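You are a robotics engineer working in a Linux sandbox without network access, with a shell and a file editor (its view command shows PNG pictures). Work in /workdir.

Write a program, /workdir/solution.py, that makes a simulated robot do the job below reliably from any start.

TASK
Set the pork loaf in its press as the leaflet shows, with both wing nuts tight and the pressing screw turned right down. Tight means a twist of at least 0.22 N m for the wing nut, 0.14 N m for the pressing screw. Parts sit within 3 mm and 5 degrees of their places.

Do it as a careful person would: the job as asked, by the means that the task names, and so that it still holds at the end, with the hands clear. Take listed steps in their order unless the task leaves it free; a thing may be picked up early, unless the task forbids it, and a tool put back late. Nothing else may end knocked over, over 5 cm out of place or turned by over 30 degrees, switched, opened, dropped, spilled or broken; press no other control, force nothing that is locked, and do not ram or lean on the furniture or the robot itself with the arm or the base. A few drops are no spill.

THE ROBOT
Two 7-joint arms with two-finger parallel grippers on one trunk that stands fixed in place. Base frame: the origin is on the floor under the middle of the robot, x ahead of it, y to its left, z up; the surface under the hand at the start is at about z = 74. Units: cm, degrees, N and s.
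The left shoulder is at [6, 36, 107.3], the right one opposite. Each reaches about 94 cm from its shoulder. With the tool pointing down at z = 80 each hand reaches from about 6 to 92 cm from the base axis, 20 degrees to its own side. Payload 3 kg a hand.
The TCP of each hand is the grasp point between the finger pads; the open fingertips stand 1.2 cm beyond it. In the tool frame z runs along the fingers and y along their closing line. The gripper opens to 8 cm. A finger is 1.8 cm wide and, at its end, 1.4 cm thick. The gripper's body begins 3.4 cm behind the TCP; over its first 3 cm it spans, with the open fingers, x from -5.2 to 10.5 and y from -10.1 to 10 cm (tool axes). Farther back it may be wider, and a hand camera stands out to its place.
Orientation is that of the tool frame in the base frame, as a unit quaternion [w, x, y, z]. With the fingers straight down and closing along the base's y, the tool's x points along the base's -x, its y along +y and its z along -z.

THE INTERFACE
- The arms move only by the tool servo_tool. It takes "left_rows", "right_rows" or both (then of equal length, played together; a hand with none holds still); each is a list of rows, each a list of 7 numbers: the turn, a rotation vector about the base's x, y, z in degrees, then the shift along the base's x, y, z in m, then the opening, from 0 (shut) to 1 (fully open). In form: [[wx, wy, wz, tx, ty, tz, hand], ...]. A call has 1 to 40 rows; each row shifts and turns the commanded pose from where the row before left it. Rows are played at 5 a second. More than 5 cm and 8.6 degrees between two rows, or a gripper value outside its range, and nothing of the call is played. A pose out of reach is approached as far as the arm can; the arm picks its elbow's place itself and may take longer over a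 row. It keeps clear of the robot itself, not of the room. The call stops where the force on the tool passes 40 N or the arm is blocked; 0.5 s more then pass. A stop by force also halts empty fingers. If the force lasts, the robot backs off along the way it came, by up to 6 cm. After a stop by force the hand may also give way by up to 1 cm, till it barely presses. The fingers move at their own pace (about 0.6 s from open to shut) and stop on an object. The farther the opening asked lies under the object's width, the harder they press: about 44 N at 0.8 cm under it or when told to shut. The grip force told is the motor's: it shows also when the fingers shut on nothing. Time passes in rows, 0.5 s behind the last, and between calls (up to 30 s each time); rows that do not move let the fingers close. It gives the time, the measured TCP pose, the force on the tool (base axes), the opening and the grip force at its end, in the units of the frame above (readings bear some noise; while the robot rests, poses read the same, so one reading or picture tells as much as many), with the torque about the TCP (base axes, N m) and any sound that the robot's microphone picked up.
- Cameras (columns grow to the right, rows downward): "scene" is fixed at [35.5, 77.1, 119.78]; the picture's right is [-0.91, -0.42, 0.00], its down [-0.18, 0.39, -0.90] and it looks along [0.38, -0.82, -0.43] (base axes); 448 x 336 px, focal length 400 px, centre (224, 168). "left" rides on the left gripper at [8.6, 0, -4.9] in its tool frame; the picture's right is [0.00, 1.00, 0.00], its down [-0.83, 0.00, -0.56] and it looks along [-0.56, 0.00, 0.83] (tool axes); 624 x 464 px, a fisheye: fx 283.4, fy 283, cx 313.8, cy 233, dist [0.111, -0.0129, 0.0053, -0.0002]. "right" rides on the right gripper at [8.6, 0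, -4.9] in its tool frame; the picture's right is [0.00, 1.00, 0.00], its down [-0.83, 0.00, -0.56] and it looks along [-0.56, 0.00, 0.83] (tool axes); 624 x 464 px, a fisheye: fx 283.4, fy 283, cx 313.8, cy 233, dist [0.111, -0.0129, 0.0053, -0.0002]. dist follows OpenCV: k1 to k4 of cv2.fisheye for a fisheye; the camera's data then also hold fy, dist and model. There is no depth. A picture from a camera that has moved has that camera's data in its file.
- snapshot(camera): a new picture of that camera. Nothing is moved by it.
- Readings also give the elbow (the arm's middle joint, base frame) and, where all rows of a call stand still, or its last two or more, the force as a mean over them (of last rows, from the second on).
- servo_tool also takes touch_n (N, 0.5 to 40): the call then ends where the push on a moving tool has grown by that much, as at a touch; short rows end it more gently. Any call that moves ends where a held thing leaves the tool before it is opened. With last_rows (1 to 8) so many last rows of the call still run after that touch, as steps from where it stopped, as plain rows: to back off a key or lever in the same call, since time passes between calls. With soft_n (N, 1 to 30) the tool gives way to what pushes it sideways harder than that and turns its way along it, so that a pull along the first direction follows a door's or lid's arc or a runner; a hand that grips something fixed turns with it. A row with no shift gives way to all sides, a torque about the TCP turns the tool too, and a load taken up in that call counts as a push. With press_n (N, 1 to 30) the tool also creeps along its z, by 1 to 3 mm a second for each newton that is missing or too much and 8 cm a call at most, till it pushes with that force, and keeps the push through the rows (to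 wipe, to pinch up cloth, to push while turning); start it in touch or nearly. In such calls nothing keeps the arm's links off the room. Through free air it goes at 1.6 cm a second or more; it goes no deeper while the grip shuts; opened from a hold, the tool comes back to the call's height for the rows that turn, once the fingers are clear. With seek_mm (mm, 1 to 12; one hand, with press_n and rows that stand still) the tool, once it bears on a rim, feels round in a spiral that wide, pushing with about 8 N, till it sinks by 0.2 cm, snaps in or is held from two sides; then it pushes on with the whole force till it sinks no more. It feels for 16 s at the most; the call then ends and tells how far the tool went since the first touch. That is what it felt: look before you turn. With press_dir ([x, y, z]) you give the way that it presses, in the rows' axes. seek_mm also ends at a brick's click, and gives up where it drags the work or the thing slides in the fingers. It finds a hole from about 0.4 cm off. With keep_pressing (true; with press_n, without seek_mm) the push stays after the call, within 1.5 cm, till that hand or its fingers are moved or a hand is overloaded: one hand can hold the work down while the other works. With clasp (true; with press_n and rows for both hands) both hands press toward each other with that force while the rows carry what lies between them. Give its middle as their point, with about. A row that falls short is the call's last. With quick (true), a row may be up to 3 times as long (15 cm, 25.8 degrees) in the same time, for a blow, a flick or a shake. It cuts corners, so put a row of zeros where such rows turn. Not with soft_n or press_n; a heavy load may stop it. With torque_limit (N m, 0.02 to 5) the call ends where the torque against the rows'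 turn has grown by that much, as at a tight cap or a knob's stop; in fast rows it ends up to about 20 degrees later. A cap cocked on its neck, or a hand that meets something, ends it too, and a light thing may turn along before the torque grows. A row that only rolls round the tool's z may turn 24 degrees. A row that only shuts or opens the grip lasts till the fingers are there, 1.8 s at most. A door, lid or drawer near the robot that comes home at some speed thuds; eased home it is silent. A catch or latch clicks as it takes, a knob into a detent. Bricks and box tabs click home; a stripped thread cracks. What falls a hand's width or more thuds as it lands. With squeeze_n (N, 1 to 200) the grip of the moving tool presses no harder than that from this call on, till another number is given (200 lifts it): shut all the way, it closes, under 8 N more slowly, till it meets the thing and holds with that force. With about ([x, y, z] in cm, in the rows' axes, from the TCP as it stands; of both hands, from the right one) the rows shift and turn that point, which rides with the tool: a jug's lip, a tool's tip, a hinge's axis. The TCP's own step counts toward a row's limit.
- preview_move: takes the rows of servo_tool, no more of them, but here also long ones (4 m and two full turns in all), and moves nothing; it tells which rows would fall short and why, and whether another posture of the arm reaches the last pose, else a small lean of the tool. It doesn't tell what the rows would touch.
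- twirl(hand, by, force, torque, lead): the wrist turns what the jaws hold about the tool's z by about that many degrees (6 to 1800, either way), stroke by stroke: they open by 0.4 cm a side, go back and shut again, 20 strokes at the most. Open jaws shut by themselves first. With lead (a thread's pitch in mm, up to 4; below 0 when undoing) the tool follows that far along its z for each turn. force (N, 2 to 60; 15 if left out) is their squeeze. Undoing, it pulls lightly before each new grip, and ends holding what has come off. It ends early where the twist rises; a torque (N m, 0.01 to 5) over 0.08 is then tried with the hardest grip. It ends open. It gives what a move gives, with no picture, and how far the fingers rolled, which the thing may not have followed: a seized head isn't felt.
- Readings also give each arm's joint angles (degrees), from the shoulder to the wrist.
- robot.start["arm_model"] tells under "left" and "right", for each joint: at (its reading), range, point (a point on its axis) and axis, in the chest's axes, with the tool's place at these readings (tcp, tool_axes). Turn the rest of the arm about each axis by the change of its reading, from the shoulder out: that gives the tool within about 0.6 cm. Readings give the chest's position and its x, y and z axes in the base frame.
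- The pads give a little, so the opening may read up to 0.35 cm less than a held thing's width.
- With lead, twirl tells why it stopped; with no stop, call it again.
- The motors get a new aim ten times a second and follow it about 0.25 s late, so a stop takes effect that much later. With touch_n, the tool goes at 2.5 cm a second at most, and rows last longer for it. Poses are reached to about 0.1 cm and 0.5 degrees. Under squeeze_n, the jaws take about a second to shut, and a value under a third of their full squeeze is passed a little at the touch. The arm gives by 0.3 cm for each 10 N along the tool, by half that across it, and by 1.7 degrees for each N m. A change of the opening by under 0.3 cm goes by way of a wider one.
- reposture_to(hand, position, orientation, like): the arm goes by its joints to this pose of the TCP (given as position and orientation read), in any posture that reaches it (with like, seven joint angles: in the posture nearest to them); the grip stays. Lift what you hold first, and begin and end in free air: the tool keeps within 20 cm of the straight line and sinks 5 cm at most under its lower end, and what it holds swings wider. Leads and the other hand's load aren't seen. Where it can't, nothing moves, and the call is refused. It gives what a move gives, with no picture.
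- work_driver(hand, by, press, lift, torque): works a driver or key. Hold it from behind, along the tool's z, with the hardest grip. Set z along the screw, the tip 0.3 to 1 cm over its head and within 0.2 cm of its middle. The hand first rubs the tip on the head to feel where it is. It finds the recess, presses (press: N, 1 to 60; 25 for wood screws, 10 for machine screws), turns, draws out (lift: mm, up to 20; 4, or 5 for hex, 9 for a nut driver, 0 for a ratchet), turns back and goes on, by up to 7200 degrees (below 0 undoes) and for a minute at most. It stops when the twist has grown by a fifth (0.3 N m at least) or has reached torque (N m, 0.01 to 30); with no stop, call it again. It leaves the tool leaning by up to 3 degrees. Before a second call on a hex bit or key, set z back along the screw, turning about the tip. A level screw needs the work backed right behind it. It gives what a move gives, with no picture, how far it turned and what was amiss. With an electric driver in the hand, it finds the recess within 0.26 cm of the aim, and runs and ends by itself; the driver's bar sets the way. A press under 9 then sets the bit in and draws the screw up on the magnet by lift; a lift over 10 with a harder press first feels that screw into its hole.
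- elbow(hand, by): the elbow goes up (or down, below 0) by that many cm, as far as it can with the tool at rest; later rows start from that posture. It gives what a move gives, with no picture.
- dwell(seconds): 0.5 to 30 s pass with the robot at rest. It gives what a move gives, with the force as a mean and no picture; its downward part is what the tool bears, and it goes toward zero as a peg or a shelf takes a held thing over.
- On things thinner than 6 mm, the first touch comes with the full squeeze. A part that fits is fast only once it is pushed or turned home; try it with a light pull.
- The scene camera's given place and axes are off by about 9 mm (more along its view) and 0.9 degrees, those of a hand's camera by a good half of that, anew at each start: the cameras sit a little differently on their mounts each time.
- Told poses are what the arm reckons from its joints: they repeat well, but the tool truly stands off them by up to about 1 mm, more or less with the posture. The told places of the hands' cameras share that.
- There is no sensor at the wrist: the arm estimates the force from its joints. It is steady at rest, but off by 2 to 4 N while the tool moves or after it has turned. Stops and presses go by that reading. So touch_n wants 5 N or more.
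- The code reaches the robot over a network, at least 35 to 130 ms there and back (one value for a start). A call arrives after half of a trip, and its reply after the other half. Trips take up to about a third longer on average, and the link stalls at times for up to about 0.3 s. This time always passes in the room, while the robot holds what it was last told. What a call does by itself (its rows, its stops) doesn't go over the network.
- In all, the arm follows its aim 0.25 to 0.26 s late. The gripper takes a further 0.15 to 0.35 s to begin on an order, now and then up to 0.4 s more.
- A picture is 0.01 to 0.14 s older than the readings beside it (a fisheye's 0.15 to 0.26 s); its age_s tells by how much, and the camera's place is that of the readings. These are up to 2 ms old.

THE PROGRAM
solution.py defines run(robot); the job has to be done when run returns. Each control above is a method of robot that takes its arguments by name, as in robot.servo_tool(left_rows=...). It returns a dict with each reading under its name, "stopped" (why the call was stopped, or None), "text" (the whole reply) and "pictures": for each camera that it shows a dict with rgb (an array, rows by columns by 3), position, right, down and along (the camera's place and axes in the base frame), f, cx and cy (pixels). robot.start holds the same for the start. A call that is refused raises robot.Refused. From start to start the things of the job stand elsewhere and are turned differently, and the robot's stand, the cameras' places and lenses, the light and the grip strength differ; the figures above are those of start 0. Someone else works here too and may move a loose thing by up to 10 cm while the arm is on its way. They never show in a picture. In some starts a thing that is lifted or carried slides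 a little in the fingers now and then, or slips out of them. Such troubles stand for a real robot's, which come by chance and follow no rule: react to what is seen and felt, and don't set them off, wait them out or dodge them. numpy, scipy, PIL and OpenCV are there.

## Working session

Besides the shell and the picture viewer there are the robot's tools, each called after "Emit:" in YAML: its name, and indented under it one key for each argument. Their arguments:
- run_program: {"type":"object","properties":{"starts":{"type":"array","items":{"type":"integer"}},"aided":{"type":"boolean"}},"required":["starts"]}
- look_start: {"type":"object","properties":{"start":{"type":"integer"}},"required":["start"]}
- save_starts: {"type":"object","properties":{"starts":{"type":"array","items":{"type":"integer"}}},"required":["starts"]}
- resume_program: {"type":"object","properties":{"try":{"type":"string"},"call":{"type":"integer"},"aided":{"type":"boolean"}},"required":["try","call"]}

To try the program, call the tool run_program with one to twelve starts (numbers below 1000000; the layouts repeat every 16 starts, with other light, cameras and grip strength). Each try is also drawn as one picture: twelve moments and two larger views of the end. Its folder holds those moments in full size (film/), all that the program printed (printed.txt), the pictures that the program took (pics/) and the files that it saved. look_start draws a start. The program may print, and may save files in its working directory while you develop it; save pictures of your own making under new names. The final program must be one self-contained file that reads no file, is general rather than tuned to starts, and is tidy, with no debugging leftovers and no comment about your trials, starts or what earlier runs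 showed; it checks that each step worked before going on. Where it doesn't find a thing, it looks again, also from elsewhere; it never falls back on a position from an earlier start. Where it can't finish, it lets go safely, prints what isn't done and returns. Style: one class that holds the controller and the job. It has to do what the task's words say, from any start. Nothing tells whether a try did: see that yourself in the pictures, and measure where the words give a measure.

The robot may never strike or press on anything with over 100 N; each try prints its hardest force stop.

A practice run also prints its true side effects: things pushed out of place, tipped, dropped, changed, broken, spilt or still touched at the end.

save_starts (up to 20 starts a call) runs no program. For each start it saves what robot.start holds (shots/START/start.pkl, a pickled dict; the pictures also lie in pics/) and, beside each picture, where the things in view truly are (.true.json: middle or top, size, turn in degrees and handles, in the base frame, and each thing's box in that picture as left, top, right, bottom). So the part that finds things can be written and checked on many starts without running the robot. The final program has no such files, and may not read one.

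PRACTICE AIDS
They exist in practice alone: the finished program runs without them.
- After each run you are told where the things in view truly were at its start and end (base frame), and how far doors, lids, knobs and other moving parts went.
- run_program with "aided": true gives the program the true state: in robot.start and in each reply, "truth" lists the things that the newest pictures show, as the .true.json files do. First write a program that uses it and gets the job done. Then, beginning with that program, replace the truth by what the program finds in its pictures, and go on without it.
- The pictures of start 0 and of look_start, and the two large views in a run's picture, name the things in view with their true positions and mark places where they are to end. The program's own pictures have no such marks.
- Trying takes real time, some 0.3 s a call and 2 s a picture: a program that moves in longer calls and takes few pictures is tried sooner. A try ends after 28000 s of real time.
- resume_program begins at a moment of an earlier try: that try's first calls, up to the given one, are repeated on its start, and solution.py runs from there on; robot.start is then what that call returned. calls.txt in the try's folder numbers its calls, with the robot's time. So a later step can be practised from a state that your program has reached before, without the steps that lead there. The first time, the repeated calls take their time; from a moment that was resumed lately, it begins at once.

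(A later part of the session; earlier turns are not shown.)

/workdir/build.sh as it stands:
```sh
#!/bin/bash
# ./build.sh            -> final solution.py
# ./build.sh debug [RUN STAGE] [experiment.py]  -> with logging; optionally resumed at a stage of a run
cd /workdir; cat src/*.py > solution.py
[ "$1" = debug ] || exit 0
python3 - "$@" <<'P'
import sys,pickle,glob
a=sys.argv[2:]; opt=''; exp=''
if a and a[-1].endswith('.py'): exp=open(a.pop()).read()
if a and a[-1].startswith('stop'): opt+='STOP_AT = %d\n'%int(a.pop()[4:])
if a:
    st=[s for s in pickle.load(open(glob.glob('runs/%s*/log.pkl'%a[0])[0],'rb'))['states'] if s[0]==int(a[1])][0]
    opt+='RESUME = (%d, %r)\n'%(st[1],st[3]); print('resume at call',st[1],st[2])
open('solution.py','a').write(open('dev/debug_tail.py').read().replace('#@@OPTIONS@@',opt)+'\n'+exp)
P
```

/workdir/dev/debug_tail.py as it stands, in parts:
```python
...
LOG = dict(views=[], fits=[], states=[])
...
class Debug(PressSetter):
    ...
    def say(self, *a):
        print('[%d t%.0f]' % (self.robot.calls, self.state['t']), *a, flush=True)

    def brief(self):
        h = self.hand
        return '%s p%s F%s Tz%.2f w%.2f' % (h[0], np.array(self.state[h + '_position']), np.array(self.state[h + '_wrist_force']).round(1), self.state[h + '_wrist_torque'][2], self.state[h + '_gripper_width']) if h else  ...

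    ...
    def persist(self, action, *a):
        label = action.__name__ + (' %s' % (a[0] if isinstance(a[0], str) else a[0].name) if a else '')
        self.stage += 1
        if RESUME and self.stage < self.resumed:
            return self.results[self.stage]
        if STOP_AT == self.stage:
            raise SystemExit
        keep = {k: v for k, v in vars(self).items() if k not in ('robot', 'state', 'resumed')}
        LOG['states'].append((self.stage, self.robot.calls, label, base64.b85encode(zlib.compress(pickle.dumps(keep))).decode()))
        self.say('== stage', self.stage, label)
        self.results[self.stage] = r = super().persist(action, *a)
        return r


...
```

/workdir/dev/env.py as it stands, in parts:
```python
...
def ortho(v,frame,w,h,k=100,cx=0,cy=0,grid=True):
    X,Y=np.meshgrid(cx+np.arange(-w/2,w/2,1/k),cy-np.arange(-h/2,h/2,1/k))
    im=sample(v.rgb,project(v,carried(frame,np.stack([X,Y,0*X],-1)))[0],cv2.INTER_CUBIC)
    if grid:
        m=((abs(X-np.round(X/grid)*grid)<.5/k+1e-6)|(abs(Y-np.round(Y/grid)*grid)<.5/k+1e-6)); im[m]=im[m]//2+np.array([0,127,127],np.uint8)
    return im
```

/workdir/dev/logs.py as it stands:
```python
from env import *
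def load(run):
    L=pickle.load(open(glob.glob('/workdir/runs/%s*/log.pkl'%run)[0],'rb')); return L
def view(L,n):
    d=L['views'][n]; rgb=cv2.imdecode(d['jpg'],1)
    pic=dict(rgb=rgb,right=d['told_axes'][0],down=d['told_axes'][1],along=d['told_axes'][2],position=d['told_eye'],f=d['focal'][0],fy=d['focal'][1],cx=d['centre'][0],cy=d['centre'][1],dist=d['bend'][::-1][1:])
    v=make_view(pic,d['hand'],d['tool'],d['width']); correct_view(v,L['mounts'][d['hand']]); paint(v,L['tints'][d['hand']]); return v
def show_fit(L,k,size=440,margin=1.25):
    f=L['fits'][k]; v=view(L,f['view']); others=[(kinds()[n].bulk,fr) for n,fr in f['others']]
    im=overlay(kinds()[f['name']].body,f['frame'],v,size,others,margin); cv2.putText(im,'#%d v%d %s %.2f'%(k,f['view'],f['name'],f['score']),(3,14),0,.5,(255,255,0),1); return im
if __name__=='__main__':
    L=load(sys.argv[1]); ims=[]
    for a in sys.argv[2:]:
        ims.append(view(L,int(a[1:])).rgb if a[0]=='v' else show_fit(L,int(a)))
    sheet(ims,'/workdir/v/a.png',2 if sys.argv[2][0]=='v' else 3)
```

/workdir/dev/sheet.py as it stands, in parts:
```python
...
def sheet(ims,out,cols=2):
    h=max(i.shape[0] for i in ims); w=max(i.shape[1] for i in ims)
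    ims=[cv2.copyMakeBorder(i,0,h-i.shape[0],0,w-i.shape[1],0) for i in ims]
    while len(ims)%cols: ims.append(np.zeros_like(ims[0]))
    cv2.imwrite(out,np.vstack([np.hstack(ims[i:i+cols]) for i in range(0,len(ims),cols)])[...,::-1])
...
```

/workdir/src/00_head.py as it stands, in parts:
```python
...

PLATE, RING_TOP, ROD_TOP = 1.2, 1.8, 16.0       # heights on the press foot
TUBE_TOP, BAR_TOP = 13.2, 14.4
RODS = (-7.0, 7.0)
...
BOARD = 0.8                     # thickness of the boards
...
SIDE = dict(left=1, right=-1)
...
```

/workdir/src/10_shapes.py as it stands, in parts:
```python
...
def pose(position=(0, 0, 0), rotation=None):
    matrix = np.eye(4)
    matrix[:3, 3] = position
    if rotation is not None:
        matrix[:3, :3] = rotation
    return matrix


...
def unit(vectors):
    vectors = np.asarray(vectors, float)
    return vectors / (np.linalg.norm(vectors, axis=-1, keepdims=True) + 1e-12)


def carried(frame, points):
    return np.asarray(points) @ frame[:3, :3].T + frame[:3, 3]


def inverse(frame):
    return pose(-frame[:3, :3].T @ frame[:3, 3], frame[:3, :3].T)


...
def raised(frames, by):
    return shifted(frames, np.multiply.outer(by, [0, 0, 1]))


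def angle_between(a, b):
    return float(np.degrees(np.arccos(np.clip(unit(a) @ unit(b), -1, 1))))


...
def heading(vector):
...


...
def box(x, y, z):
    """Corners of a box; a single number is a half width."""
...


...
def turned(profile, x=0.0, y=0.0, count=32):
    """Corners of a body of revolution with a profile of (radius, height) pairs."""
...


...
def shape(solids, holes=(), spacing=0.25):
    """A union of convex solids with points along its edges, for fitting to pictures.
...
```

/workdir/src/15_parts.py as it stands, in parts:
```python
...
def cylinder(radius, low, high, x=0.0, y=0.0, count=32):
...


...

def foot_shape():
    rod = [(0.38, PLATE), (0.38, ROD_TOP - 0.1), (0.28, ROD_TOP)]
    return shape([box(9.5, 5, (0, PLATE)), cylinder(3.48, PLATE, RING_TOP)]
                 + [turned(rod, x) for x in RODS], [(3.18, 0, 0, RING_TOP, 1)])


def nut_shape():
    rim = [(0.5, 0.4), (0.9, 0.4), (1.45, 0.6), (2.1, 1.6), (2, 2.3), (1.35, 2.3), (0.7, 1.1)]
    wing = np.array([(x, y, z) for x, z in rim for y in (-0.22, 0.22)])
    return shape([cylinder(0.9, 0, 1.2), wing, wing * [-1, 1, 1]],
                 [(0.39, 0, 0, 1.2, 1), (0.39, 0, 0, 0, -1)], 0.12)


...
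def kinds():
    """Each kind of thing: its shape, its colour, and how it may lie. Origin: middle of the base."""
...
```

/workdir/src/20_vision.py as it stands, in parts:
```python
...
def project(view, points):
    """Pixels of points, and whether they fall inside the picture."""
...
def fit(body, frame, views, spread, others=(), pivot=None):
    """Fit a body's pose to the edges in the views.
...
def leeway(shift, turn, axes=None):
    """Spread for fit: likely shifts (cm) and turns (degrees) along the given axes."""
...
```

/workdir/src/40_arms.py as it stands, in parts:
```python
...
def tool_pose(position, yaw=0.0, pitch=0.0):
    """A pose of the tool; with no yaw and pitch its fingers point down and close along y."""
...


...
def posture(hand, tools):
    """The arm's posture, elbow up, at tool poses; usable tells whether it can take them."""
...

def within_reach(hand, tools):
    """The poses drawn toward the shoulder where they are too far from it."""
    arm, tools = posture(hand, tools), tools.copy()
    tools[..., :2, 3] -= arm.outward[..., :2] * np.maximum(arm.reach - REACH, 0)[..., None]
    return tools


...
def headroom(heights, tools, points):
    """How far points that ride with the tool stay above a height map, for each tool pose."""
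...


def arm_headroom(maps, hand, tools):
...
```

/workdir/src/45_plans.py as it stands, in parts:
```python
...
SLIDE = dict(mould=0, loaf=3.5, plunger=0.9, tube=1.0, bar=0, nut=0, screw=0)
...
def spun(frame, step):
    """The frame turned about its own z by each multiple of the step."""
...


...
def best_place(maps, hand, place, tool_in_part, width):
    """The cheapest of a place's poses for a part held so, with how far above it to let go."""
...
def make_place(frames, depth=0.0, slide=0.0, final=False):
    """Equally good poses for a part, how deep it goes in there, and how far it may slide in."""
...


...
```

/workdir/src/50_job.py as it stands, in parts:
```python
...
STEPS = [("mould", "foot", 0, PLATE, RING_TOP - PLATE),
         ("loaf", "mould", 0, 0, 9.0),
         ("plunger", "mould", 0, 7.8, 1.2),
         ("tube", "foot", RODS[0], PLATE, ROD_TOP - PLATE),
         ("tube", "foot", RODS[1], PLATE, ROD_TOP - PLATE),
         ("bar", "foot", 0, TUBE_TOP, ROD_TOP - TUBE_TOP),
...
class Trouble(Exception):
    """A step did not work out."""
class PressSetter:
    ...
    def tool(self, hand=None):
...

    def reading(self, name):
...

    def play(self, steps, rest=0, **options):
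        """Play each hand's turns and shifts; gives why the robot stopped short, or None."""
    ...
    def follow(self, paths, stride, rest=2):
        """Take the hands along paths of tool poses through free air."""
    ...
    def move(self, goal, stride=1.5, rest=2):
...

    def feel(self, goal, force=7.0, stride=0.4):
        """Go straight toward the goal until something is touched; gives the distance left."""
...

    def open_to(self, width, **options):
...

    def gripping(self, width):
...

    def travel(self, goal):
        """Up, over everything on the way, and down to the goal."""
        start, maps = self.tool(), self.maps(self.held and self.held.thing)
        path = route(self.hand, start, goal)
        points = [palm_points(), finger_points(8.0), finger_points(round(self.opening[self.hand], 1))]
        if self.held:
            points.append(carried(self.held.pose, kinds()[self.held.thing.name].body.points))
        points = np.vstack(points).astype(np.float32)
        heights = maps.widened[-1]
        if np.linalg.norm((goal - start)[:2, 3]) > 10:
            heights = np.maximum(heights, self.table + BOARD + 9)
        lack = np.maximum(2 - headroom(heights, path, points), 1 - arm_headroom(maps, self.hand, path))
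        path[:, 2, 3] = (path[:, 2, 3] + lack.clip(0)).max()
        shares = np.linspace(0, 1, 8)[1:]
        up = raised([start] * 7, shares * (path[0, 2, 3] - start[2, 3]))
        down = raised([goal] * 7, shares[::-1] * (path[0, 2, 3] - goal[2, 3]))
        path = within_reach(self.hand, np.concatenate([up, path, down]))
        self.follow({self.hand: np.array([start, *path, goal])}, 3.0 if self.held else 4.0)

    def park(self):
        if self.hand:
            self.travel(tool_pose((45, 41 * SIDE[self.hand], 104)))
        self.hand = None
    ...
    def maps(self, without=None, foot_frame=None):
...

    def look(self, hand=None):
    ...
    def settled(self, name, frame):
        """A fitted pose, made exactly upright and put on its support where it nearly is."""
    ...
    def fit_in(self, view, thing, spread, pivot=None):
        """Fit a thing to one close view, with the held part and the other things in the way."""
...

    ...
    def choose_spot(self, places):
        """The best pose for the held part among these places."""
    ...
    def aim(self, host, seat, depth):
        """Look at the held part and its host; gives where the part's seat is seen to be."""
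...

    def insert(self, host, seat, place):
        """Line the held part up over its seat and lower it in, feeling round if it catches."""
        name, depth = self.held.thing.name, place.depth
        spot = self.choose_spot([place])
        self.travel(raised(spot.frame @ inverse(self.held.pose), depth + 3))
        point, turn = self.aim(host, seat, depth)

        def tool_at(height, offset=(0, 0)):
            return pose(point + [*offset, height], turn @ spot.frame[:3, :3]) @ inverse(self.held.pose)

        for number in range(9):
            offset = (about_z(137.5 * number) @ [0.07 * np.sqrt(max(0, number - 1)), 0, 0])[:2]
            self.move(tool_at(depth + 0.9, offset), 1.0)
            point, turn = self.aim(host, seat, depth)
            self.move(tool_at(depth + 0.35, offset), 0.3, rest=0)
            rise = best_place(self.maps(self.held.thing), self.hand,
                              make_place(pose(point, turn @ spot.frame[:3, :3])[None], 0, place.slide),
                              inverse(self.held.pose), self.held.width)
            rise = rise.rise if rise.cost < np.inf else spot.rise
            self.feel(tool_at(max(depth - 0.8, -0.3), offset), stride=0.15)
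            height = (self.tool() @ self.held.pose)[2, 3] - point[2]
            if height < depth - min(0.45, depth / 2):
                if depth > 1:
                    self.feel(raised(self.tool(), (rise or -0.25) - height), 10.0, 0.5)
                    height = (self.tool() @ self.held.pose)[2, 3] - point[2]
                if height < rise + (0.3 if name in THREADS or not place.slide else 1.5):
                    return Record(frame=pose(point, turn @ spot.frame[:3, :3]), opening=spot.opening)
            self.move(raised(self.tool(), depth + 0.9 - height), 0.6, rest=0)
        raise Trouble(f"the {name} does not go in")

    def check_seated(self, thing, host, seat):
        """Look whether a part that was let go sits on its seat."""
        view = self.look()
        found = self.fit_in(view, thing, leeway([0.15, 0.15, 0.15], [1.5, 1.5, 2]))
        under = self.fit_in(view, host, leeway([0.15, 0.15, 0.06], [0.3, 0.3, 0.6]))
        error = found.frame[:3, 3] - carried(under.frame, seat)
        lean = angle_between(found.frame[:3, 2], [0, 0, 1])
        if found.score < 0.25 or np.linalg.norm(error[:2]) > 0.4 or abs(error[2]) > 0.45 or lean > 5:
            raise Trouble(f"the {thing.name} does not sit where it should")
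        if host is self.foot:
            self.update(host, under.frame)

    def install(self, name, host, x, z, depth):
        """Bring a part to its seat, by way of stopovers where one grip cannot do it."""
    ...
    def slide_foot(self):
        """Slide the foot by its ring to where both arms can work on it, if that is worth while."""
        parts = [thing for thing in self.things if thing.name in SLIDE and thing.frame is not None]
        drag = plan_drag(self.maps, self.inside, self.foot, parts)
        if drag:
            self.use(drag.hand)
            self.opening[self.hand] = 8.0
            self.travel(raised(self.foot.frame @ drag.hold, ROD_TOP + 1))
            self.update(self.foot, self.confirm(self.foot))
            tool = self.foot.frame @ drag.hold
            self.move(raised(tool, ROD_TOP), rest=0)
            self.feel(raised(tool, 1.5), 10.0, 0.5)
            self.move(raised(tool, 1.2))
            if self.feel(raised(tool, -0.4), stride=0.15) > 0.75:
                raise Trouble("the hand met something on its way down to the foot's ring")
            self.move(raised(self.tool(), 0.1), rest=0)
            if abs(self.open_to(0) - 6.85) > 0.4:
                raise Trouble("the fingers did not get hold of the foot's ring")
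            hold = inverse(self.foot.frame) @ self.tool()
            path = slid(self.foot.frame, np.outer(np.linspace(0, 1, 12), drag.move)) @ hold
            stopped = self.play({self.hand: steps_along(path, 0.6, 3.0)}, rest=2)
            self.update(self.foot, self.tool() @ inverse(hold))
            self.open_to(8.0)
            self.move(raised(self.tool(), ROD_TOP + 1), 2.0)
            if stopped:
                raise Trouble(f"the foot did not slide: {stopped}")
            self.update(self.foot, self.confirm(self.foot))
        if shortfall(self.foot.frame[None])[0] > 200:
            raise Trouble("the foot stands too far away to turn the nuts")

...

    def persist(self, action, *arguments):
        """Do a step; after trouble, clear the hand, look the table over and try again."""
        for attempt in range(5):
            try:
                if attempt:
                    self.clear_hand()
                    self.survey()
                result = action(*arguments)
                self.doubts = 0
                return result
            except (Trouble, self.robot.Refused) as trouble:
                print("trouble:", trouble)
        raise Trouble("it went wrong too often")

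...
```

```bash
cd /workdir && grep -v "^      fit" runs/009_start2/printed.txt | cut -c1-420 | head -40
```

```text
[22 t28]  pick mould left cost 0.0 lean 0 grip [0.  0.  7.3] 5.76 skew 0 final True
[27 t39]    play {'touch_n': 7.0} l p[55.18 32.23 81.19] F[-0.3  1.1  0.9] Tz0.14 w7.30  
[28 t41]    play {} l p[55.18 32.23 81.2 ] F[0.2 1.7 1.3] Tz0.03 w5.78  
[29 t43]  picked l p[55.16 32.25 85.3 ] F[-0.3  0.  -1.1] Tz-0.10 w5.78
[31 t48]    aim [68.81 -3.04 75.1 ] hold [0.03 0.01 7.13] part [-0.19  0.21  2.21] lean 0.2
[32 t50] over (0, 0) l p[68.83 -3.05 83.23] F[-1.4  2.4 -0.4] Tz0.01 w5.78
[33 t56]    play {'press_n': 10, 'seek_mm': 3, 'press_dir': [0, 0, -1]} l p[68.73 -2.77 82.4 ] F[-0.7  0.6  0.5] Tz-0.07 w5.78 stopped in row 1 (left hand): it sank and bears again, or is held from two sides; the commanded pose is now th 
{'stopped': 'stopped in row 1 (left hand): it sank and bears again, or is held from two sides; the commanded pose is now the measured one', 't': 56.2, 'the left tool went since the first touch': [-0.15, 0.29, -0.5], 'stopped in row 1 (left hand)': 'it sank and bears again, or is held from two sides; the commanded pose is now the measured one'}
[35 t58]    aim [68.81 -2.97 75.01] hold [0.04 0.02 7.12] part [-0.05  0.16  1.45] lean 0.1
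[36 t59] over (0.25, 0) l p[69.06 -3.07 83.21] F[-0.7  1.5 -1.7] Tz-0.15 w5.78
[37 t75]    play {'press_n': 10, 'seek_mm': 4, 'press_dir': [0, 0, -1]} l p[68.78 -3.12 82.43] F[-0.5  2.   0. ] Tz0.02 w5.78 stopped in row 1 (left hand): it sank and bears again, or is held from two sides; the commanded pose is now th 
{'stopped': 'stopped in row 1 (left hand): it sank and bears again, or is held from two sides; the commanded pose is now the measured one', 't': 74.6, 'the left tool went since the first touch': [-0.3, -0.02, -0.65], 'stopped in row 1 (left hand)': 'it sank and bears again, or is held from two sides; the commanded pose is now the measured one'}
[39 t76]    aim [68.8  -2.97 74.99] hold [ 0.28 -0.01  7.1 ] part [-0.09  0.02  1.49] lean 1.4
[40 t77] over (-0.2, -0.2) l p[68.64 -3.24 83.2 ] F[-1.3  0.8 -2.2] Tz0.03 w5.78
[41 t88]    play {'press_n': 10, 'seek_mm': 4, 'press_dir': [0, 0, -1]} l p[68.62 -2.8  82.37] F[-1.4  0.7 -0.7] Tz0.01 w5.76 stopped in row 1 (left hand): it sank and bears again, or is held from two sides; the commanded pose is now th 
{'stopped': 'stopped in row 1 (left hand): it sank and bears again, or is held from two sides; the commanded pose is now the measured one', 't': 88.1, 'the left tool went since the first touch': [-0.04, 0.43, -0.72], 'stopped in row 1 (left hand)': 'it sank and bears again, or is held from two sides; the commanded pose is now the measured one'}
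[43 t89]    aim [68.85 -2.97 75.03] hold [0.28 0.   7.08] part [-0.23  0.22  1.38] lean 0.1
[44 t91] over (0, 0.3) l p[68.77 -2.75 83.23] F[-0.4  1.1 -2.9] Tz0.10 w5.76
[45 t105]    play {'press_n': 6, 'seek_mm': 4, 'press_dir': [0, 0, -1]} l p[68.48 -2.86 82.39] F[-2.1  0.4 -0.8] Tz0.11 w5.76 stopped in row 1 (left hand): it sank and bears again, or is held from two sides; the commanded pose is now th 
{'stopped': 'stopped in row 1 (left hand): it sank and bears again, or is held from two sides; the commanded pose is now the measured one', 't': 104.7, 'the left tool went since the first touch': [-0.37, -0.03, -0.44], 'stopped in row 1 (left hand)': 'it sank and bears again, or is held from two sides; the commanded pose is now the measured one'}
[47 t106]    aim [68.81 -2.97 74.99] hold [0.05 0.02 7.07] part [-0.13  0.04  1.48] lean 1.3
[49 t108]    aim [68.81 -3.03 75.11] hold [0.05 0.01 7.08] part [-0.16  0.15  3.71] lean 0.3
[51 t110]    aim [68.8  -2.97 75.01] hold [0.06 0.04 7.06] part [ 0.03 -0.04  1.59] lean 0.4
[53 t113]    play {'touch_n': 7.0} l p[68.82 -2.99 82.84] F[-0.6 -1.7 -2.7] Tz0.06 w5.76 stopped in row 6 (left hand): the force on the tool changed by as much as was asked; the commanded pose now li 
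[56 t116]    aim [68.8  -2.99 75.  ] hold [ 0.02 -0.01  7.06] part [ 0.   -0.02  1.47] lean 0.1
[58 t119]    play {'touch_n': 7.0} l p[68.73 -3.05 82.84] F[-0.9 -1.9 -2.6] Tz0.06 w5.76 stopped in row 7 (left hand): the force on the tool changed by as much as was asked; the commanded pose now li 
[61 t121]    aim [68.8  -3.01 75.06] hold [0.1  0.04 7.08] part [-0.07  0.01  1.47] lean 0.1
[63 t124]    play {'touch_n': 7.0} l p[68.81 -3.1  83.03] F[ 1.   0.2 -2.8] Tz-0.01 w5.76 stopped in row 5 (left hand): the force on the tool changed by as much as was asked; the commanded pose now li 
[66 t127]    aim [68.78 -2.99 75.  ] hold [0.02 0.01 7.06] part [ 0.12 -0.03  1.53] lean 0.2
[68 t130]    play {'touch_n': 7.0} l p[68.78 -2.89 82.78] F[ 1.6  0.  -2.4] Tz-0.06 w5.76 stopped in row 6 (left hand): the force on the tool changed by as much as was asked; the commanded pose now li 
[71 t132]    aim [68.82 -3.01 75.02] hold [ 0.03 -0.01  7.08] part [-0.13  0.09  1.46] lean 0.5
[73 t136]    play {'touch_n': 7.0} l p[68.73 -3.06 82.84] F[ 0.6 -0.5 -0.4] Tz-0.11 w5.76 stopped in row 6 (left hand): the force on the tool changed by as much as was asked; the commanded pose now li 
[76 t138]    aim [68.79 -3.01 74.99] hold [ 0.07 -0.01  7.09] part [ 0.1  -0.04  1.56] lean 0.1
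[78 t142]    play {'touch_n': 7.0} l p[68.94 -3.11 83.03] F[ 0.4  1.  -2.6] Tz-0.10 w5.76 stopped in row 4 (left hand): the force on the tool changed by as much as was asked; the commanded pose now li 
[81 t144]    aim [68.83 -2.97 75.02] hold [0.07 0.01 7.06] part [-0.14  0.13  1.51] lean 0.3
[83 t148]    play {'touch_n': 7.0} l p[68.79 -2.84 82.31] F[-0.2  1.7 -2.3] Tz-0.04 w5.76 stopped in row 9 (left hand): the force on the tool changed by as much as was asked; the commanded pose now li 
[85 t152]  pick loaf left cost 1.7 lean 0 grip [0. 0. 7.] 4.84 skew 0 final True
[89 t160]    play {'touch_n': 7.0} l p[83.41 34.79 81.73] F[-0.6  0.4 -2. ] Tz0.11 w6.25  
[90 t162]    play {} l p[83.45 34.8  81.82] F[ 0.7  0.1 -1. ] Tz0.11 w4.67  
[91 t164]  picked l p[83.44 34.82 85.78] F[ 0.6  0.6 -3.6] Tz-0.03 w4.67
```

```bash
cd /workdir/dev && cat > t_foot.py <<'E'
from logs import *
def foot(w=9.5,d=5,c=0.0,pl=1.2,r=.38,top=16,tc=.1,rt=.38,ro=3.48,ri=3.18,rz=1.8):
    plate=np.vstack([box(w,d,(0,pl-c)),box(w-c,d-c,(pl-.01,pl))]) if c>0 else box(w,d,(0,pl))
    rods=[turned([(r,pl),(r,14.2)],x) for x in RODS]+[turned([(rt,14.2),(rt,top-tc),(rt-tc,top)],x) for x in RODS]
    return shape([plate,cylinder(ro,pl,rz)]+rods,[(ri,0,0,rz,1)])
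cases=[]
for run,pick in (('008_start2',[4,7]),('008_start9',None),('007',[0,2,10])):
    L=load(run)
    if pick is None: pick=[k for k,f in enumerate(L['fits']) if f['name']=='foot']; pick=pick[:2]+pick[3:30:3]
    for k in pick:
        f=L['fits'][k]; cases.append((f,view(L,f['view']),[(kinds()[n].bulk,fr) for n,fr in f['others']]))
def ev(body,show=False):
    out=[]
    for f,v,oth in cases:
        st=f['frame'].copy(); 
        r=fit(body,st,[v],leeway([.1,.1,.15],[.2,.2,.4]),oth,f['pivot']); out.append(r.score)
        if show: print(f['view'],round(r.score,2),r.frame[:3,3],carried(r.frame,[0,0,1.2]),carried(r.frame,[7,0,16]),carried(r.frame,[-7,0,16]))
    return np.mean(out)
p=dict(w=9.5,d=5,c=0.0,pl=1.2,r=.38,top=16,tc=.1,rt=.38,ro=3.48,ri=3.18,rz=1.8)
steps=dict(w=.04,d=.04,c=.05,r=.02,top=.1,tc=.05,rt=.02,ro=.04,ri=.04,rz=.1)
best=ev(foot(**p),True); print(best)
for it in range(2):
    for k,s in steps.items():
        for d in (s,-s):
            while True:
                q={**p,k:round(p[k]+d,3)}
                if q[k]<0: break
                e=ev(foot(**q))
                if e>best+1e-3: best,p=e,q
                else: break
    print(round(best,3),p)
ev(foot(**p),True)
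E
OMP_NUM_THREADS=1 python3 t_foot.py; python3 - <<'E'
import sys; sys.path.insert(0,'/workdir/dev')
from logs import *
L=load('008_start9'); ims=[]
for k,f in enumerate(L['fits']):
    if f['name']=='foot' and f['view'] in (29,38,42):
        v=view(L,f['view'])
        for x in RODS:
            P=carried(f['frame'],[x,0,15]); 
            if np.linalg.norm(P-v.eye)<18 and project(v,P)[1]:
                d=unit((v.eye-P)*[1,1,0]); fr=pose(carried(f['frame'],[x,0,15]),np.array([np.cross([0,0,1],d),[0,0,1],d]).T)
                ims.append(ortho(v,fr,2.5,4.6,130,grid=0.5))
sheet(ims[:4],'/workdir/v/a.png',4)
E
```

```text
15 0.58 [68.77 -2.98 73.73] [68.77 -2.97 74.93] [61.91 -1.39 89.71] [75.6  -4.31 89.75]
16 0.58 [68.8  -3.   73.73] [68.79 -3.   74.93] [61.84 -1.5  89.68] [75.54 -4.38 89.78]
14 0.68 [74.41 -2.94 73.87] [74.41 -2.94 75.07] [74.86  4.04 89.87] [74.07 -9.93 89.87]
15 0.68 [70.78 -2.21 73.8 ] [70.78 -2.21 75.  ] [71.49  4.75 89.8 ] [70.2  -9.19 89.8 ]
18 0.67 [70.79 -2.35 73.88] [70.81 -2.35 75.08] [71.78  4.61 89.87] [70.31 -9.31 89.89]
30 0.68 [70.74 -2.11 73.72] [70.76 -2.11 74.92] [71.6   4.88 89.7 ] [70.26 -9.05 89.74]
33 0.67 [70.76 -2.13 73.73] [70.76 -2.13 74.93] [71.47  4.86 89.72] [70.13 -9.08 89.74]
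37 0.68 [70.9  -2.52 73.67] [70.9  -2.52 74.87] [71.69  4.42 89.67] [70.3  -9.51 89.66]
41 0.95 [70.69 -2.21 74.01] [70.7  -2.21 75.21] [71.44  4.72 90.02] [70.03 -9.21 89.99]
14 0.67 [74.42 -2.93 73.83] [74.43 -2.93 75.03] [74.87  4.06 89.83] [74.07 -9.92 89.83]
15 0.69 [70.7  -1.9  73.77] [70.7  -1.91 74.97] [71.63  5.01 89.78] [69.86 -8.88 89.76]
18 0.59 [70.87 -1.96 73.82] [70.85 -1.96 75.02] [71.53  4.98 89.83] [69.73 -8.9  89.8 ]
0.6752566133230914
0.723 {'w': 9.5, 'd': 4.96, 'c': 0.05, 'pl': 1.2, 'r': 0.4, 'top': 16, 'tc': 0.15, 'rt': 0.38, 'ro': 3.6, 'ri': 3.18, 'rz': 1.9}
0.731 {'w': 9.46, 'd': 4.96, 'c': 0.05, 'pl': 1.2, 'r': 0.4, 'top': 16, 'tc': 0.2, 'rt': 0.38, 'ro': 3.56, 'ri': 3.18, 'rz': 1.9}
15 0.64 [68.76 -2.97 73.81] [68.76 -2.97 75.01] [61.89 -1.43 89.79] [75.59 -4.32 89.82]
16 0.67 [68.79 -2.98 73.84] [68.78 -2.97 75.04] [61.87 -1.49 89.8 ] [75.58 -4.34 89.87]
14 0.71 [74.39 -2.96 74.01] [74.39 -2.96 75.21] [74.84  4.02 90.01] [74.02 -9.96 90.01]
15 0.72 [70.76 -2.23 73.94] [70.76 -2.23 75.14] [71.47  4.74 89.94] [70.18 -9.2  89.94]
18 0.76 [70.81 -2.34 73.99] [70.82 -2.35 75.19] [71.67  4.61 89.99] [70.22 -9.31 90.  ]
30 0.71 [70.75 -2.07 73.83] [70.77 -2.07 75.03] [71.6   4.89 89.82] [70.25 -9.05 89.83]
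33 0.69 [70.76 -2.09 73.85] [70.76 -2.09 75.05] [71.43  4.88 89.85] [70.08 -9.06 89.84]
37 0.75 [70.88 -2.58 73.72] [70.89 -2.58 74.92] [71.7   4.4  89.71] [70.29 -9.53 89.73]
41 0.97 [70.49 -2.22 73.96] [70.5  -2.22 75.16] [71.28  4.71 89.97] [69.89 -9.22 89.94]
14 0.72 [74.4  -2.95 73.96] [74.4  -2.95 75.16] [74.85  4.04 89.96] [74.04 -9.94 89.96]
15 0.72 [70.68 -1.93 73.93] [70.68 -1.93 75.13] [71.62  5.02 89.92] [69.84 -8.86 89.93]
18 0.71 [70.87 -1.97 73.91] [70.86 -1.97 75.11] [71.64  4.98 89.91] [69.86 -8.91 89.9 ]
```

View /workdir/v/a.png

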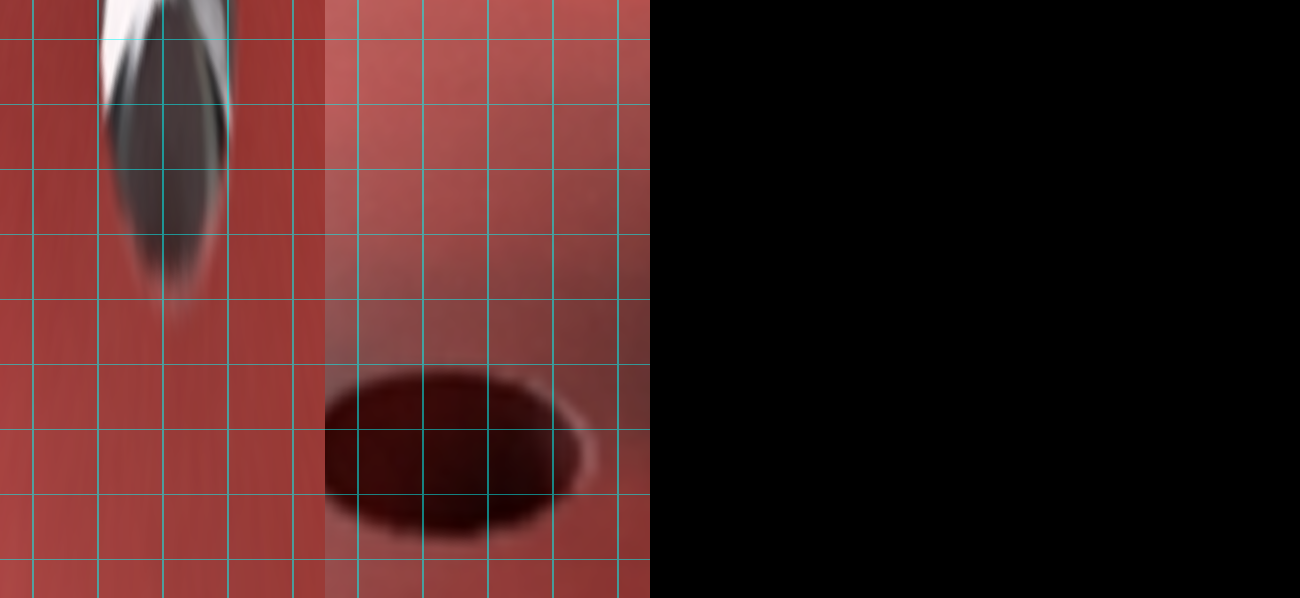

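```bash
cd /workdir && cat > dev/ed.py <<'E'
def sub(f,a,b):
    f='/workdir/'+f; s=open(f).read(); assert s.count(a)==1,(f,a[:60],s.count(a)); open(f,'w').write(s.replace(a,b))
def between(f,a,b,new):
    f='/workdir/'+f; s=open(f).read(); i=s.index(a); j=s.index(b,i+1); open(f,'w').write(s[:i]+new+s[j:])
J='src/50_job.py'
E
python3 - <<'E'
import sys; sys.path.insert(0,'/workdir/dev')
from ed import *
sub('src/00_head.py','1.2, 1.8, 16.0','1.2, 1.9, 16.0')
between('src/15_parts.py','def foot_shape','def nut_shape','''def foot_shape():
    plate = np.vstack([box(9.46, 4.96, (0, PLATE - 0.05)), box(9.41, 4.91, (PLATE - 0.01, PLATE))])
    rod = [(0.4, PLATE), (0.39, ROD_TOP - 0.2), (0.2, ROD_TOP)]
    return shape([plate, cylinder(3.55, PLATE, RING_TOP)] + [turned(rod, x) for x in RODS],
                 [(3.18, 0, 0, RING_TOP, 1)])


''')
sub(J,'abs(self.open_to(0) - 6.85) > 0.4','abs(self.open_to(0) - 6.95) > 0.4')
between(J,'    def insert(','    def check_seated','''    def insert(self, host, seat, place):
        """Line the held part up over its seat and lower it in, feeling round where it catches."""
        name, depth = self.held.thing.name, place.depth
        spot = self.choose_spot([place])
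        self.travel(raised(spot.frame @ inverse(self.held.pose), depth + 3))
        point, turn = self.aim(host, seat, depth)

        def tool_at(height):
            return pose(point + [0, 0, height], turn @ spot.frame[:3, :3]) @ inverse(self.held.pose)

        def height():
            return (self.tool() @ self.held.pose)[2, 3] - point[2]

        for attempt in range(4):
            self.move(tool_at(depth + 0.9), 1.0)
            point, turn = self.aim(host, seat, depth)
            seated = pose(point, turn @ spot.frame[:3, :3])
            fine = best_place(self.maps(self.held.thing), self.hand,
                              make_place(seated[None], 0, place.slide), inverse(self.held.pose),
                              self.held.width)
            rise = fine.rise if fine.cost < np.inf else spot.rise
            self.move(tool_at(depth + 0.35), 0.3, rest=0)
            for _ in range(4):
                goal = rise or -0.25
                entry = max(goal, depth - 1.8)
                if height() > entry + 0.1:
                    self.feel(raised(self.tool(), entry - height()), 8.0, 0.2)
                if goal + 0.1 < height() < entry + 0.2 and entry > goal:
                    self.feel(raised(self.tool(), goal - height()), 10.0, 0.5)
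                if height() < rise + 0.3:
                    if height() < rise - 0.1 and rise:
                        self.move(raised(self.tool(), rise - height()), 0.3)
                    return Record(frame=seated, opening=spot.opening)
                if not self.seek(3 + attempt):
                    break
            self.move(raised(self.tool(), depth + 0.9 - height()), 0.6, rest=0)
            point, turn = self.aim(host, seat, depth)
        raise Trouble(f"the {name} does not go in")

    def seek(self, reach):
        """Feel round with the held part, this many mm wide; tells whether it sank."""
        before = self.tool()[2, 3]
        self.play({self.hand: np.zeros((1, 6))}, press_n=9, seek_mm=reach, press_dir=[0, 0, -1])
        if not self.gripping(self.held.width):
            raise Trouble(f"the {self.held.thing.name} has left the fingers")
        return self.tool()[2, 3] < before - 0.2

''')
sub(J,'''        heights = maps.widened[-1]
        if np.linalg.norm((goal - start)[:2, 3]) > 10:
            heights = np.maximum(heights, self.table + BOARD + 9)
        lack = np.maximum(2 - headroom(heights, path, points), 1 - arm_headroom(maps, self.hand, path))
        path[:, 2, 3] = (path[:, 2, 3] + lack.clip(0)).max()
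        shares = np.linspace(0, 1, 8)[1:]
        up = raised([start] * 7, shares * (path[0, 2, 3] - start[2, 3]))
        down = raised([goal] * 7, shares[::-1] * (path[0, 2, 3] - goal[2, 3]))
        path = within_reach(self.hand, np.concatenate([up, path, down]))
        self.follow({self.hand: np.array([start, *path, goal])}, 3.0 if self.held else 4.0)
''','''        heights = maps.widened[-1]
        if np.linalg.norm((goal - start)[:2, 3]) > 10:
            heights = np.maximum(heights, self.loose_top())
        lack = np.maximum(2 - headroom(heights, path, points), 1 - arm_headroom(maps, self.hand, path))
        path = within_reach(self.hand, arched(path, lack, start[2, 3]))
        self.follow({self.hand: np.array([start, *path, goal])}, 3.0 if self.held else 4.0)

    def loose_top(self):
        """The top of the highest loose part, which someone may have put anywhere meanwhile."""
        return self.table + BOARD + max([0.0] + [
            np.ptp(carried(thing.frame, kinds()[thing.name].body.corners)[:, 2])
            for thing in self.things if thing.name in SLIDE and thing.name != "tube" and not thing.placed
            and thing.frame is not None and not (self.held and self.held.thing is thing)])
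''')
sub('src/40_arms.py','def within_reach(','''def arched(tools, lack, level):
    """A path that starts at a level, raised where it lacks height, with ramps and without dips."""
    shifts = np.linalg.norm(np.diff(tools[:, :2, 3], axis=0), axis=1)
    turns = np.linalg.norm(np.diff(tools[:, :3, :2], axis=0), axis=1).max(1)
    way = np.r_[0, np.cumsum(shifts + 12 * turns)]
    needed = np.maximum(tools[:, 2, 3] + lack, min(level, tools[-1, 2, 3]))
    needed[[0, -1]] = np.maximum(needed[[0, -1]], tools[[0, -1], 2, 3])
    heights = (needed - 1.2 * (abs(way[:, None] - way) - 2).clip(0)).max(1)
    heights = np.minimum(np.maximum.accumulate(heights), np.maximum.accumulate(heights[::-1])[::-1])
    tops, shares = raised(tools, heights - tools[:, 2, 3]), np.linspace(0, 1, 8)[1:-1]
    up, down = (raised([tools[end]] * 6, shares * (heights[end] - tools[end, 2, 3])) for end in (0, -1))
    return np.concatenate([up, tops, down[::-1]])


def within_reach(''')
sub('src/40_arms.py','def arched(tools, lack, level):\n    """A path that starts at a level, raised where it lacks height, with ramps and without dips."""','def arched(tools, lack):\n    """A path raised where it lacks height and lowered where it need not be high, without dips."""')
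sub('src/40_arms.py','min(level, tools[-1, 2, 3])','tools[[0, -1], 2, 3].min()')
sub(J,'arched(path, lack, start[2, 3])','arched(path, lack)')
E
cat > dev/x_thread.py <<'E'
def EXPERIMENT(job):
    def T(): return job.reading('wrist_torque')[2]
    def yaw(): return heading(job.tool()[:3, 0])
    def turn(deg, step=22.5, dz=0, **o):
        n = max(1, int(np.ceil(abs(deg) / step - 1e-6))); y = yaw()
        r = job.play({job.hand: np.tile([0, 0, deg / n, 0, 0, dz / n / 100], (n, 1))}, **o)
        job.say('turn %.0f yaw %.1f->%.1f J7 %.0f' % (deg, y, yaw(), job.reading('joint angles')[6]), job.brief(), 'mean', job.state.get(job.hand + '_mean force'))
        return r
    for step, zgrip, gy, wid, limit in ((STEPS[6], 1.85, 90, 4.15, 0.45), (STEPS[7], 1.85, 90, 4.15, 1.3), (STEPS[8], 5.4, 0, 1.4, 1.0)):
        job.check_seated = lambda *a: None
        thing = job.install(*step)
        view = job.look(); f = job.fit_in(view, thing, leeway([.15, .15, .3], [1, 1, 4])); thing.frame = job.settled(thing.name, f.frame)
        job.say('released', thing.frame[:3, 3], 'lean', angle_between(f.frame[:3, 2], [0, 0, 1]))
        tools = spun(thing.frame, 180) @ tool_pose((0, 0, zgrip), gy)
        end = 45 if job.hand == 'right' else -135
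        way = -SIDE[job.hand] * (end - posture(job.hand, tools).twist)
        k = np.argmin(abs(way - 100)); job.opening[job.hand] = 6.0 if gy == 0 else 5.2
        job.travel(raised(tools[k], 3.5)); job.feel(tools[k]); amount = way[k]
        for n in range(60):
            w = job.open_to(0)
            r = turn(-amount, press_n=4, torque_limit=0.12) if n < 3 else turn(-amount, dz=-0.0625, torque_limit=0.12)
            if r:
                turn(0, rest=3); t0 = T()
                if abs(t0) > 0.3 or n > 4:
                    for i in range(40):
                        turn(-3, rest=3)
                        if abs(T()) > limit + .15 or abs(job.reading('joint angles')[6] + 45) > 150: break
                    job.open_to(6 if gy == 0 else 5.2); turn(0, rest=3)
                    break
            here = job.tool()
            job.open_to(6 if gy == 0 else 5.2); turn(180, rest=1)
            amount = -SIDE[job.hand] * (end - posture(job.hand, job.tool()).twist)
            if n % 4 == 3:
                thing.frame = job.tool() @ inverse(tool_pose((0, 0, zgrip), gy)); f = job.fit_in(job.look(), thing, leeway([.1, .1, .25], [1, 1, 4])); job.say('seen', f.frame[:3, 3])
        thing.frame = job.tool() @ inverse(tool_pose((0, 0, zgrip), gy))
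        job.move(raised(job.tool(), 4.5)); f = job.fit_in(job.look(), thing, leeway([.1, .1, .25], [1, 1, 4])); job.say('final', f.frame[:3, 3])
        thing.frame = f.frame
E
python3 - <<'E'
import pickle
L=pickle.load(open('/workdir/runs/008_start9/log.pkl','rb')); print([s[:3] for s in L['states']])
E
sed -i 's/        if STOP_AT == self.stage:/        if STOP_AT == self.stage and self.keep(label):/' dev/debug_tail.py
python3 - <<'E'
import sys; sys.path.insert(0,'/workdir/dev')
from ed import *
between('dev/debug_tail.py','        keep = {k','        self.say(\'== stage','        self.keep(label)\n')
sub('dev/debug_tail.py','    def persist(','''    def keep(self, label):
        keep = {k: v for k, v in vars(self).items() if k not in ('robot', 'state', 'resumed')}
        LOG['states'].append((self.stage, self.robot.calls, label, base64.b85encode(zlib.compress(pickle.dumps(keep))).decode()))
        return True

    def persist(''')
E
./build.sh debug stop9
```

```text
[(1, 0, 'survey'), (2, 22, 'slide_foot'), (3, 34, 'install mould'), (4, 50, 'install loaf'), (5, 66, 'install plunger'), (6, 82, 'install tube'), (7, 116, 'install tube'), (8, 138, 'install bar')]
```

Emit:
run_program:
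  starts: [9,3]

```text
start 9: the program ran to its end; ended at 377 s after 200 calls; force stops 1, the hardest at 40 N; side effects: none; picture: runs/010_start9/film.png
truly, at the start (base frame, cm): press foot middle [74.5, -3.0, 82.0], turned -94.0 degrees; steel mould middle [61.5, -4.0, 78.5], turned 106.0 degrees; wrapped pork loaf middle [72.0, 36.1, 78.7], turned 41.0 degrees; press plunger middle [56.8, 17.4, 75.5], turned 160.0 degrees; cross bar middle [70.7, -47.0, 76.0], turned -99.0 degrees; spacer tube middle [66.4, 15.5, 80.8], turned -88.0 degrees; spacer tube middle [78.3, 15.9, 80.8], turned -88.0 degrees; wing nut middle [66.7, -27.3, 75.9], turned -55.0 degrees; wing nut middle [60.7, -43.6, 75.9], turned -168.0 degrees; pressing screw middle [57.3, -21.1, 77.8], turned 104.0 degrees; bamboo board middle [72.0, 26.2, 75.9], turned -88.0 degrees; bamboo board middle [69.4, -34.4, 75.7], turned -83.0 degrees
truly, at the end (base frame, cm): press foot middle [70.7, -2.2, 82.0], turned -95.0 degrees; steel mould middle [70.8, -2.2, 79.7], turned 119.0 degrees; press plunger middle [70.8, -2.1, 84.5], turned 166.0 degrees; cross bar middle [70.7, -2.2, 87.8], turned -95.0 degrees; spacer tube middle [70.1, -9.1, 81.2], turned -93.0 degrees; spacer tube middle [71.4, 4.8, 81.2], turned -98.0 degrees; wing nut middle [66.7, -27.3, 75.9], turned -55.0 degrees; wing nut middle [60.7, -43.6, 75.9], turned -168.0 degrees; pressing screw middle [57.3, -21.1, 77.8], turned 104.0 degrees; leaflet middle [102.2, -3.3, 87.3], turned -90.0 degrees; bamboo board middle [72.0, 26.2, 75.9], turned -88.0 degrees; bamboo board middle [69.4, -34.4, 75.7], turned -83.0 degrees
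tube 0.76 d[-0.05 -0.    0.02] r[-0.1  0.2  0. ]
      fit#52 v64 tube 0.76 d[-0.05  0.    0.03] r[-0.2  0.1  0. ]
      fit#53 v64 foot 0.68 d[ 0.12 -0.06 -0.05] r[-0.   0.1  0.2]
[176 t325]    aim [71.34  4.82 75.17] hold [ 0.06 -0.04 10.93] part [ 0.01 -0.06 15.79] lean 0.4
[178 t330]    play {'touch_n': 8.0} l p[71.33  4.72 99.45] F[ 1.3 -0.1  4.7] Tz0.02 w1.63  
[179 t340]    play {'press_n': 9, 'seek_mm': 3, 'press_dir': [0, 0, -1]} l p[71.24  4.75 90.96] F[ 0.  -0.3 -1.3] Tz0.00 w1.63  
[180 t343]    play {'touch_n': 10.0} l p[71.25  4.74 87.2 ] F[-0.4 -0.1  0.6] Tz0.02 w1.63  
      fit#54 v65 tube 0.77 d[ 0.03 -0.08  0.03] r[0.2 0.2 0.3]
      fit#55 v65 foot 0.63 d[ 0.16 -0.19 -0.14] r[-0.2 -0.   0.1]
[183 t346] == stage 8 install bar
[183 t346]  pick bar right cost 0.0 lean 3 grip [0.  0.  1.4] 2.8 skew 0 final True
      fit#56 v66 bar 0.87 d[-0.05  0.09 -0.04] r[-0.1  0.9 -0.1]
      fit#57 v66 nut 0.66 d[-0.04  0.07  0.  ] r[ 0.6 -0.3 -0.6]
[188 t357]    play {'touch_n': 7.0} r p[ 70.59 -46.93  76.81] F[-0.8  0.   0.8] Tz0.20 w4.33  
[189 t359]    play {} r p[ 70.6  -46.93  76.82] F[-0.9 -0.6  1. ] Tz0.14 w2.76  
[190 t361]  picked r p[ 70.56 -46.9   80.87] F[ 0.3  1.  -0.5] Tz-0.27 w2.76
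      fit#58 v67 bar 0.79 d[-0.11  0.02 -0.02] r[0.2 0.3 0.1]
      fit#59 v67 bar 0.79 d[-0.12  0.02 -0.03] r[0.3 0.7 0.1]
      fit#60 v67 foot 0.94 d[-0.26  0.01 -0.01] r[-0.   0.2  0. ]
[192 t366]    aim [70.53 -2.25 87.21] hold [-0.03  0.11  1.43] part [ 0.06 -0.    5.81] lean 0.5
      fit#61 v68 bar 0.80 d[-0.03 -0.04  0.02] r[-0.   0.2  0. ]
      fit#62 v68 bar 0.80 d[-0.03 -0.04  0.02] r[-0.   0.3  0. ]
      fit#63 v68 foot 0.95 d[-0.23  0.15 -0.01] r[ 0.1  0.1 -0. ]
[194 t368]    aim [70.56 -2.14 87.21] hold [0.01 0.14 1.42] part [ 0.05 -0.16  3.65] lean 0.3
[196 t372]    play {'touch_n': 8.0} r p[70.69 -2.17 89.56] F[0.2 0.8 0.3] Tz0.13 w2.76  
[197 t373]    play {'touch_n': 10.0} r p[70.7  -2.12 88.65] F[-0.7 -3.1  3.7] Tz-0.02 w2.76  
      fit#64 v69 bar 0.84 d[0.   0.01 0.02] r[-0.1 -0.3 -0.4]
      fit#65 v69 foot 0.79 d[-0.19  0.14 -0.12] r[0.1 0.1 0. ]
Traceback (most recent call last):
  File "solution.py", line 1773, in run
    (EXPERIMENT if 'EXPERIMENT' in globals() else Debug.run)(job)
    ~~~~~~~~~~~~~~~~~~~~~~~~~~~~~~~~~~~~~~~~~~~~~~~~~~~~~~~~^^^^^
  File "solution.py", line 1660, in run
    thing = self.persist(self.install, *step)
  File "solution.py", line 1757, in persist
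    raise SystemExit
SystemExit

[200 t377] end, cpu 50

start 3: the program ran to its end; ended at 255 s after 123 calls; force stops 0; side effects: none; picture: runs/010_start3/film.png
truly, at the start (base frame, cm): press foot middle [63.6, -1.2, 82.0], turned -87.0 degrees; steel mould middle [79.9, 26.3, 79.3], turned -35.0 degrees; wrapped pork loaf middle [82.8, 40.5, 78.7], turned -155.0 degrees; press plunger middle [62.4, 33.6, 76.3], turned -147.0 degrees; cross bar middle [55.4, -33.8, 75.1], turned 126.0 degrees; spacer tube middle [66.2, 17.9, 80.8], turned -86.0 degrees; spacer tube middle [78.2, 18.7, 80.8], turned -86.0 degrees; wing nut middle [69.6, -34.1, 75.9], turned -154.0 degrees; wing nut middle [68.0, -47.7, 75.9], turned -102.0 degrees; pressing screw middle [54.7, -19.8, 77.0], turned 168.0 degrees; bamboo board middle [70.4, -33.9, 75.7], turned -80.0 degrees; bamboo board middle [71.5, 28.8, 75.9], turned -86.0 degrees
truly, at the end (base frame, cm): press foot middle [63.6, -1.2, 82.0], turned -87.0 degrees; steel mould middle [63.6, -1.2, 79.7], turned -21.0 degrees; press plunger middle [63.6, -1.2, 84.5], turned -145.0 degrees; cross bar middle [63.6, -1.2, 87.8], turned -87.0 degrees; spacer tube middle [63.2, 5.8, 81.2], turned -101.0 degrees; spacer tube middle [64.0, -8.2, 81.2], turned -100.0 degrees; wing nut middle [69.6, -34.1, 75.9], turned -154.0 degrees; wing nut middle [68.0, -47.7, 75.9], turned -102.0 degrees; pressing screw middle [54.7, -19.8, 77.0], turned 168.0 degrees; leaflet middle [97.9, -4.7, 87.3], turned -92.0 degrees; bamboo board middle [71.5, 28.8, 75.9], turned -86.0 degrees; bamboo board middle [70.4, -33.9, 75.7], turned -80.0 degrees
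_mm': 3, 'press_dir': [0, 0, -1]} l p[63.39  5.8  92.9 ] F[-0.7  0.6 -0.2] Tz0.01 w1.64  
[102 t219]    play {'touch_n': 10.0} l p[63.31  5.73 86.97] F[-2.3  0.6  2.3] Tz-0.14 w1.64  
      fit#46 v33 tube 0.86 d[-0.1   0.01  0.1 ] r[-0.5 -0.1 -0.1]
      fit#47 v33 foot 0.69 d[-0.   -0.29 -0.11] r[-0.   0.2 -0.1]
[105 t223] == stage 8 install bar
[105 t223]  pick bar right cost 0.7 lean 8 grip [0.  0.  1.4] 2.8 skew 0 final True
      fit#48 v34 bar 0.93 d[ 0.09  0.   -0.01] r[ 0.6 -0.3 -0. ]
      fit#49 v34 nut 0.74 d[0.04 0.02 0.14] r[0.1 0.6 1. ]
      fit#50 v34 screw 0.75 d[ 0.14  0.21 -0.01] r[ 2.2 -0.9  2. ]
[110 t233]    play {'touch_n': 7.0} r p[ 55.42 -33.85  75.9 ] F[1.5 0.9 1.9] Tz0.13 w4.30  
[111 t235]    play {} r p[ 55.42 -33.85  75.91] F[2.  0.3 2. ] Tz0.06 w2.75  
[112 t237]  picked r p[ 55.39 -33.9   79.93] F[ 1.2  1.  -1.6] Tz-0.07 w2.75
      fit#51 v35 bar 0.81 d[-0.1  -0.18 -0.  ] r[ 0.3  0.2 -0. ]
      fit#52 v35 bar 0.81 d[-0.1  -0.19  0.  ] r[ 0.3  0.4 -0. ]
      fit#53 v35 foot 0.97 d[-0.09 -0.01 -0.  ] r[-0.   0.   0.1]
[114 t242]    aim [63.63 -1.54 87.1 ] hold [-0.09  0.1   1.4 ] part [-0.05 -0.12  5.78] lean 0.3
      fit#54 v36 bar 0.84 d[-0.01 -0.01  0.03] r[0.3 0.  0.1]
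      fit#55 v36 bar 0.83 d[-0.01 -0.01  0.03] r[0.4 0.  0.1]
      fit#56 v36 foot 0.94 d[-0.21 -0.07  0.03] r[-0.2  0.1 -0.1]
[116 t244]    aim [63.53 -1.54 87.13] hold [-0.08  0.11  1.37] part [ 0.07 -0.03  3.69] lean 0.2
[118 t247]    play {'touch_n': 8.0} r p[63.65 -1.25 91.38] F[0.1 1.2 0.7] Tz-0.10 w2.75 stopped in row 5 (right hand): the force on the tool changed by as much as was asked; the commanded pose now l 
[119 t250]    play {'press_n': 9, 'seek_mm': 3, 'press_dir': [0, 0, -1]} r p[63.67 -1.08 88.61] F[-3.6  0.6  0.5] Tz0.14 w2.75 stopped in row 1 (right hand): it sank and bears again, or is held from two sides; the commanded pose is now t 
[120 t251]    play {'touch_n': 10.0} r p[63.67 -1.07 88.6 ] F[-2.7 -1.5  5.9] Tz-0.05 w2.75  
      fit#57 v37 bar 0.83 d[0.02 0.31 0.03] r[0.  0.  0.5]
      fit#58 v37 foot 0.79 d[-0.21  0.29 -0.08] r[0.3 0.1 0.3]
Traceback (most recent call last):
  File "solution.py", line 1773, in run
    (EXPERIMENT if 'EXPERIMENT' in globals() else Debug.run)(job)
    ~~~~~~~~~~~~~~~~~~~~~~~~~~~~~~~~~~~~~~~~~~~~~~~~~~~~~~~~^^^^^
  File "solution.py", line 1660, in run
    thing = self.persist(self.install, *step)
  File "solution.py", line 1757, in persist
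    raise SystemExit
SystemExit

[123 t255] end, cpu 39
```

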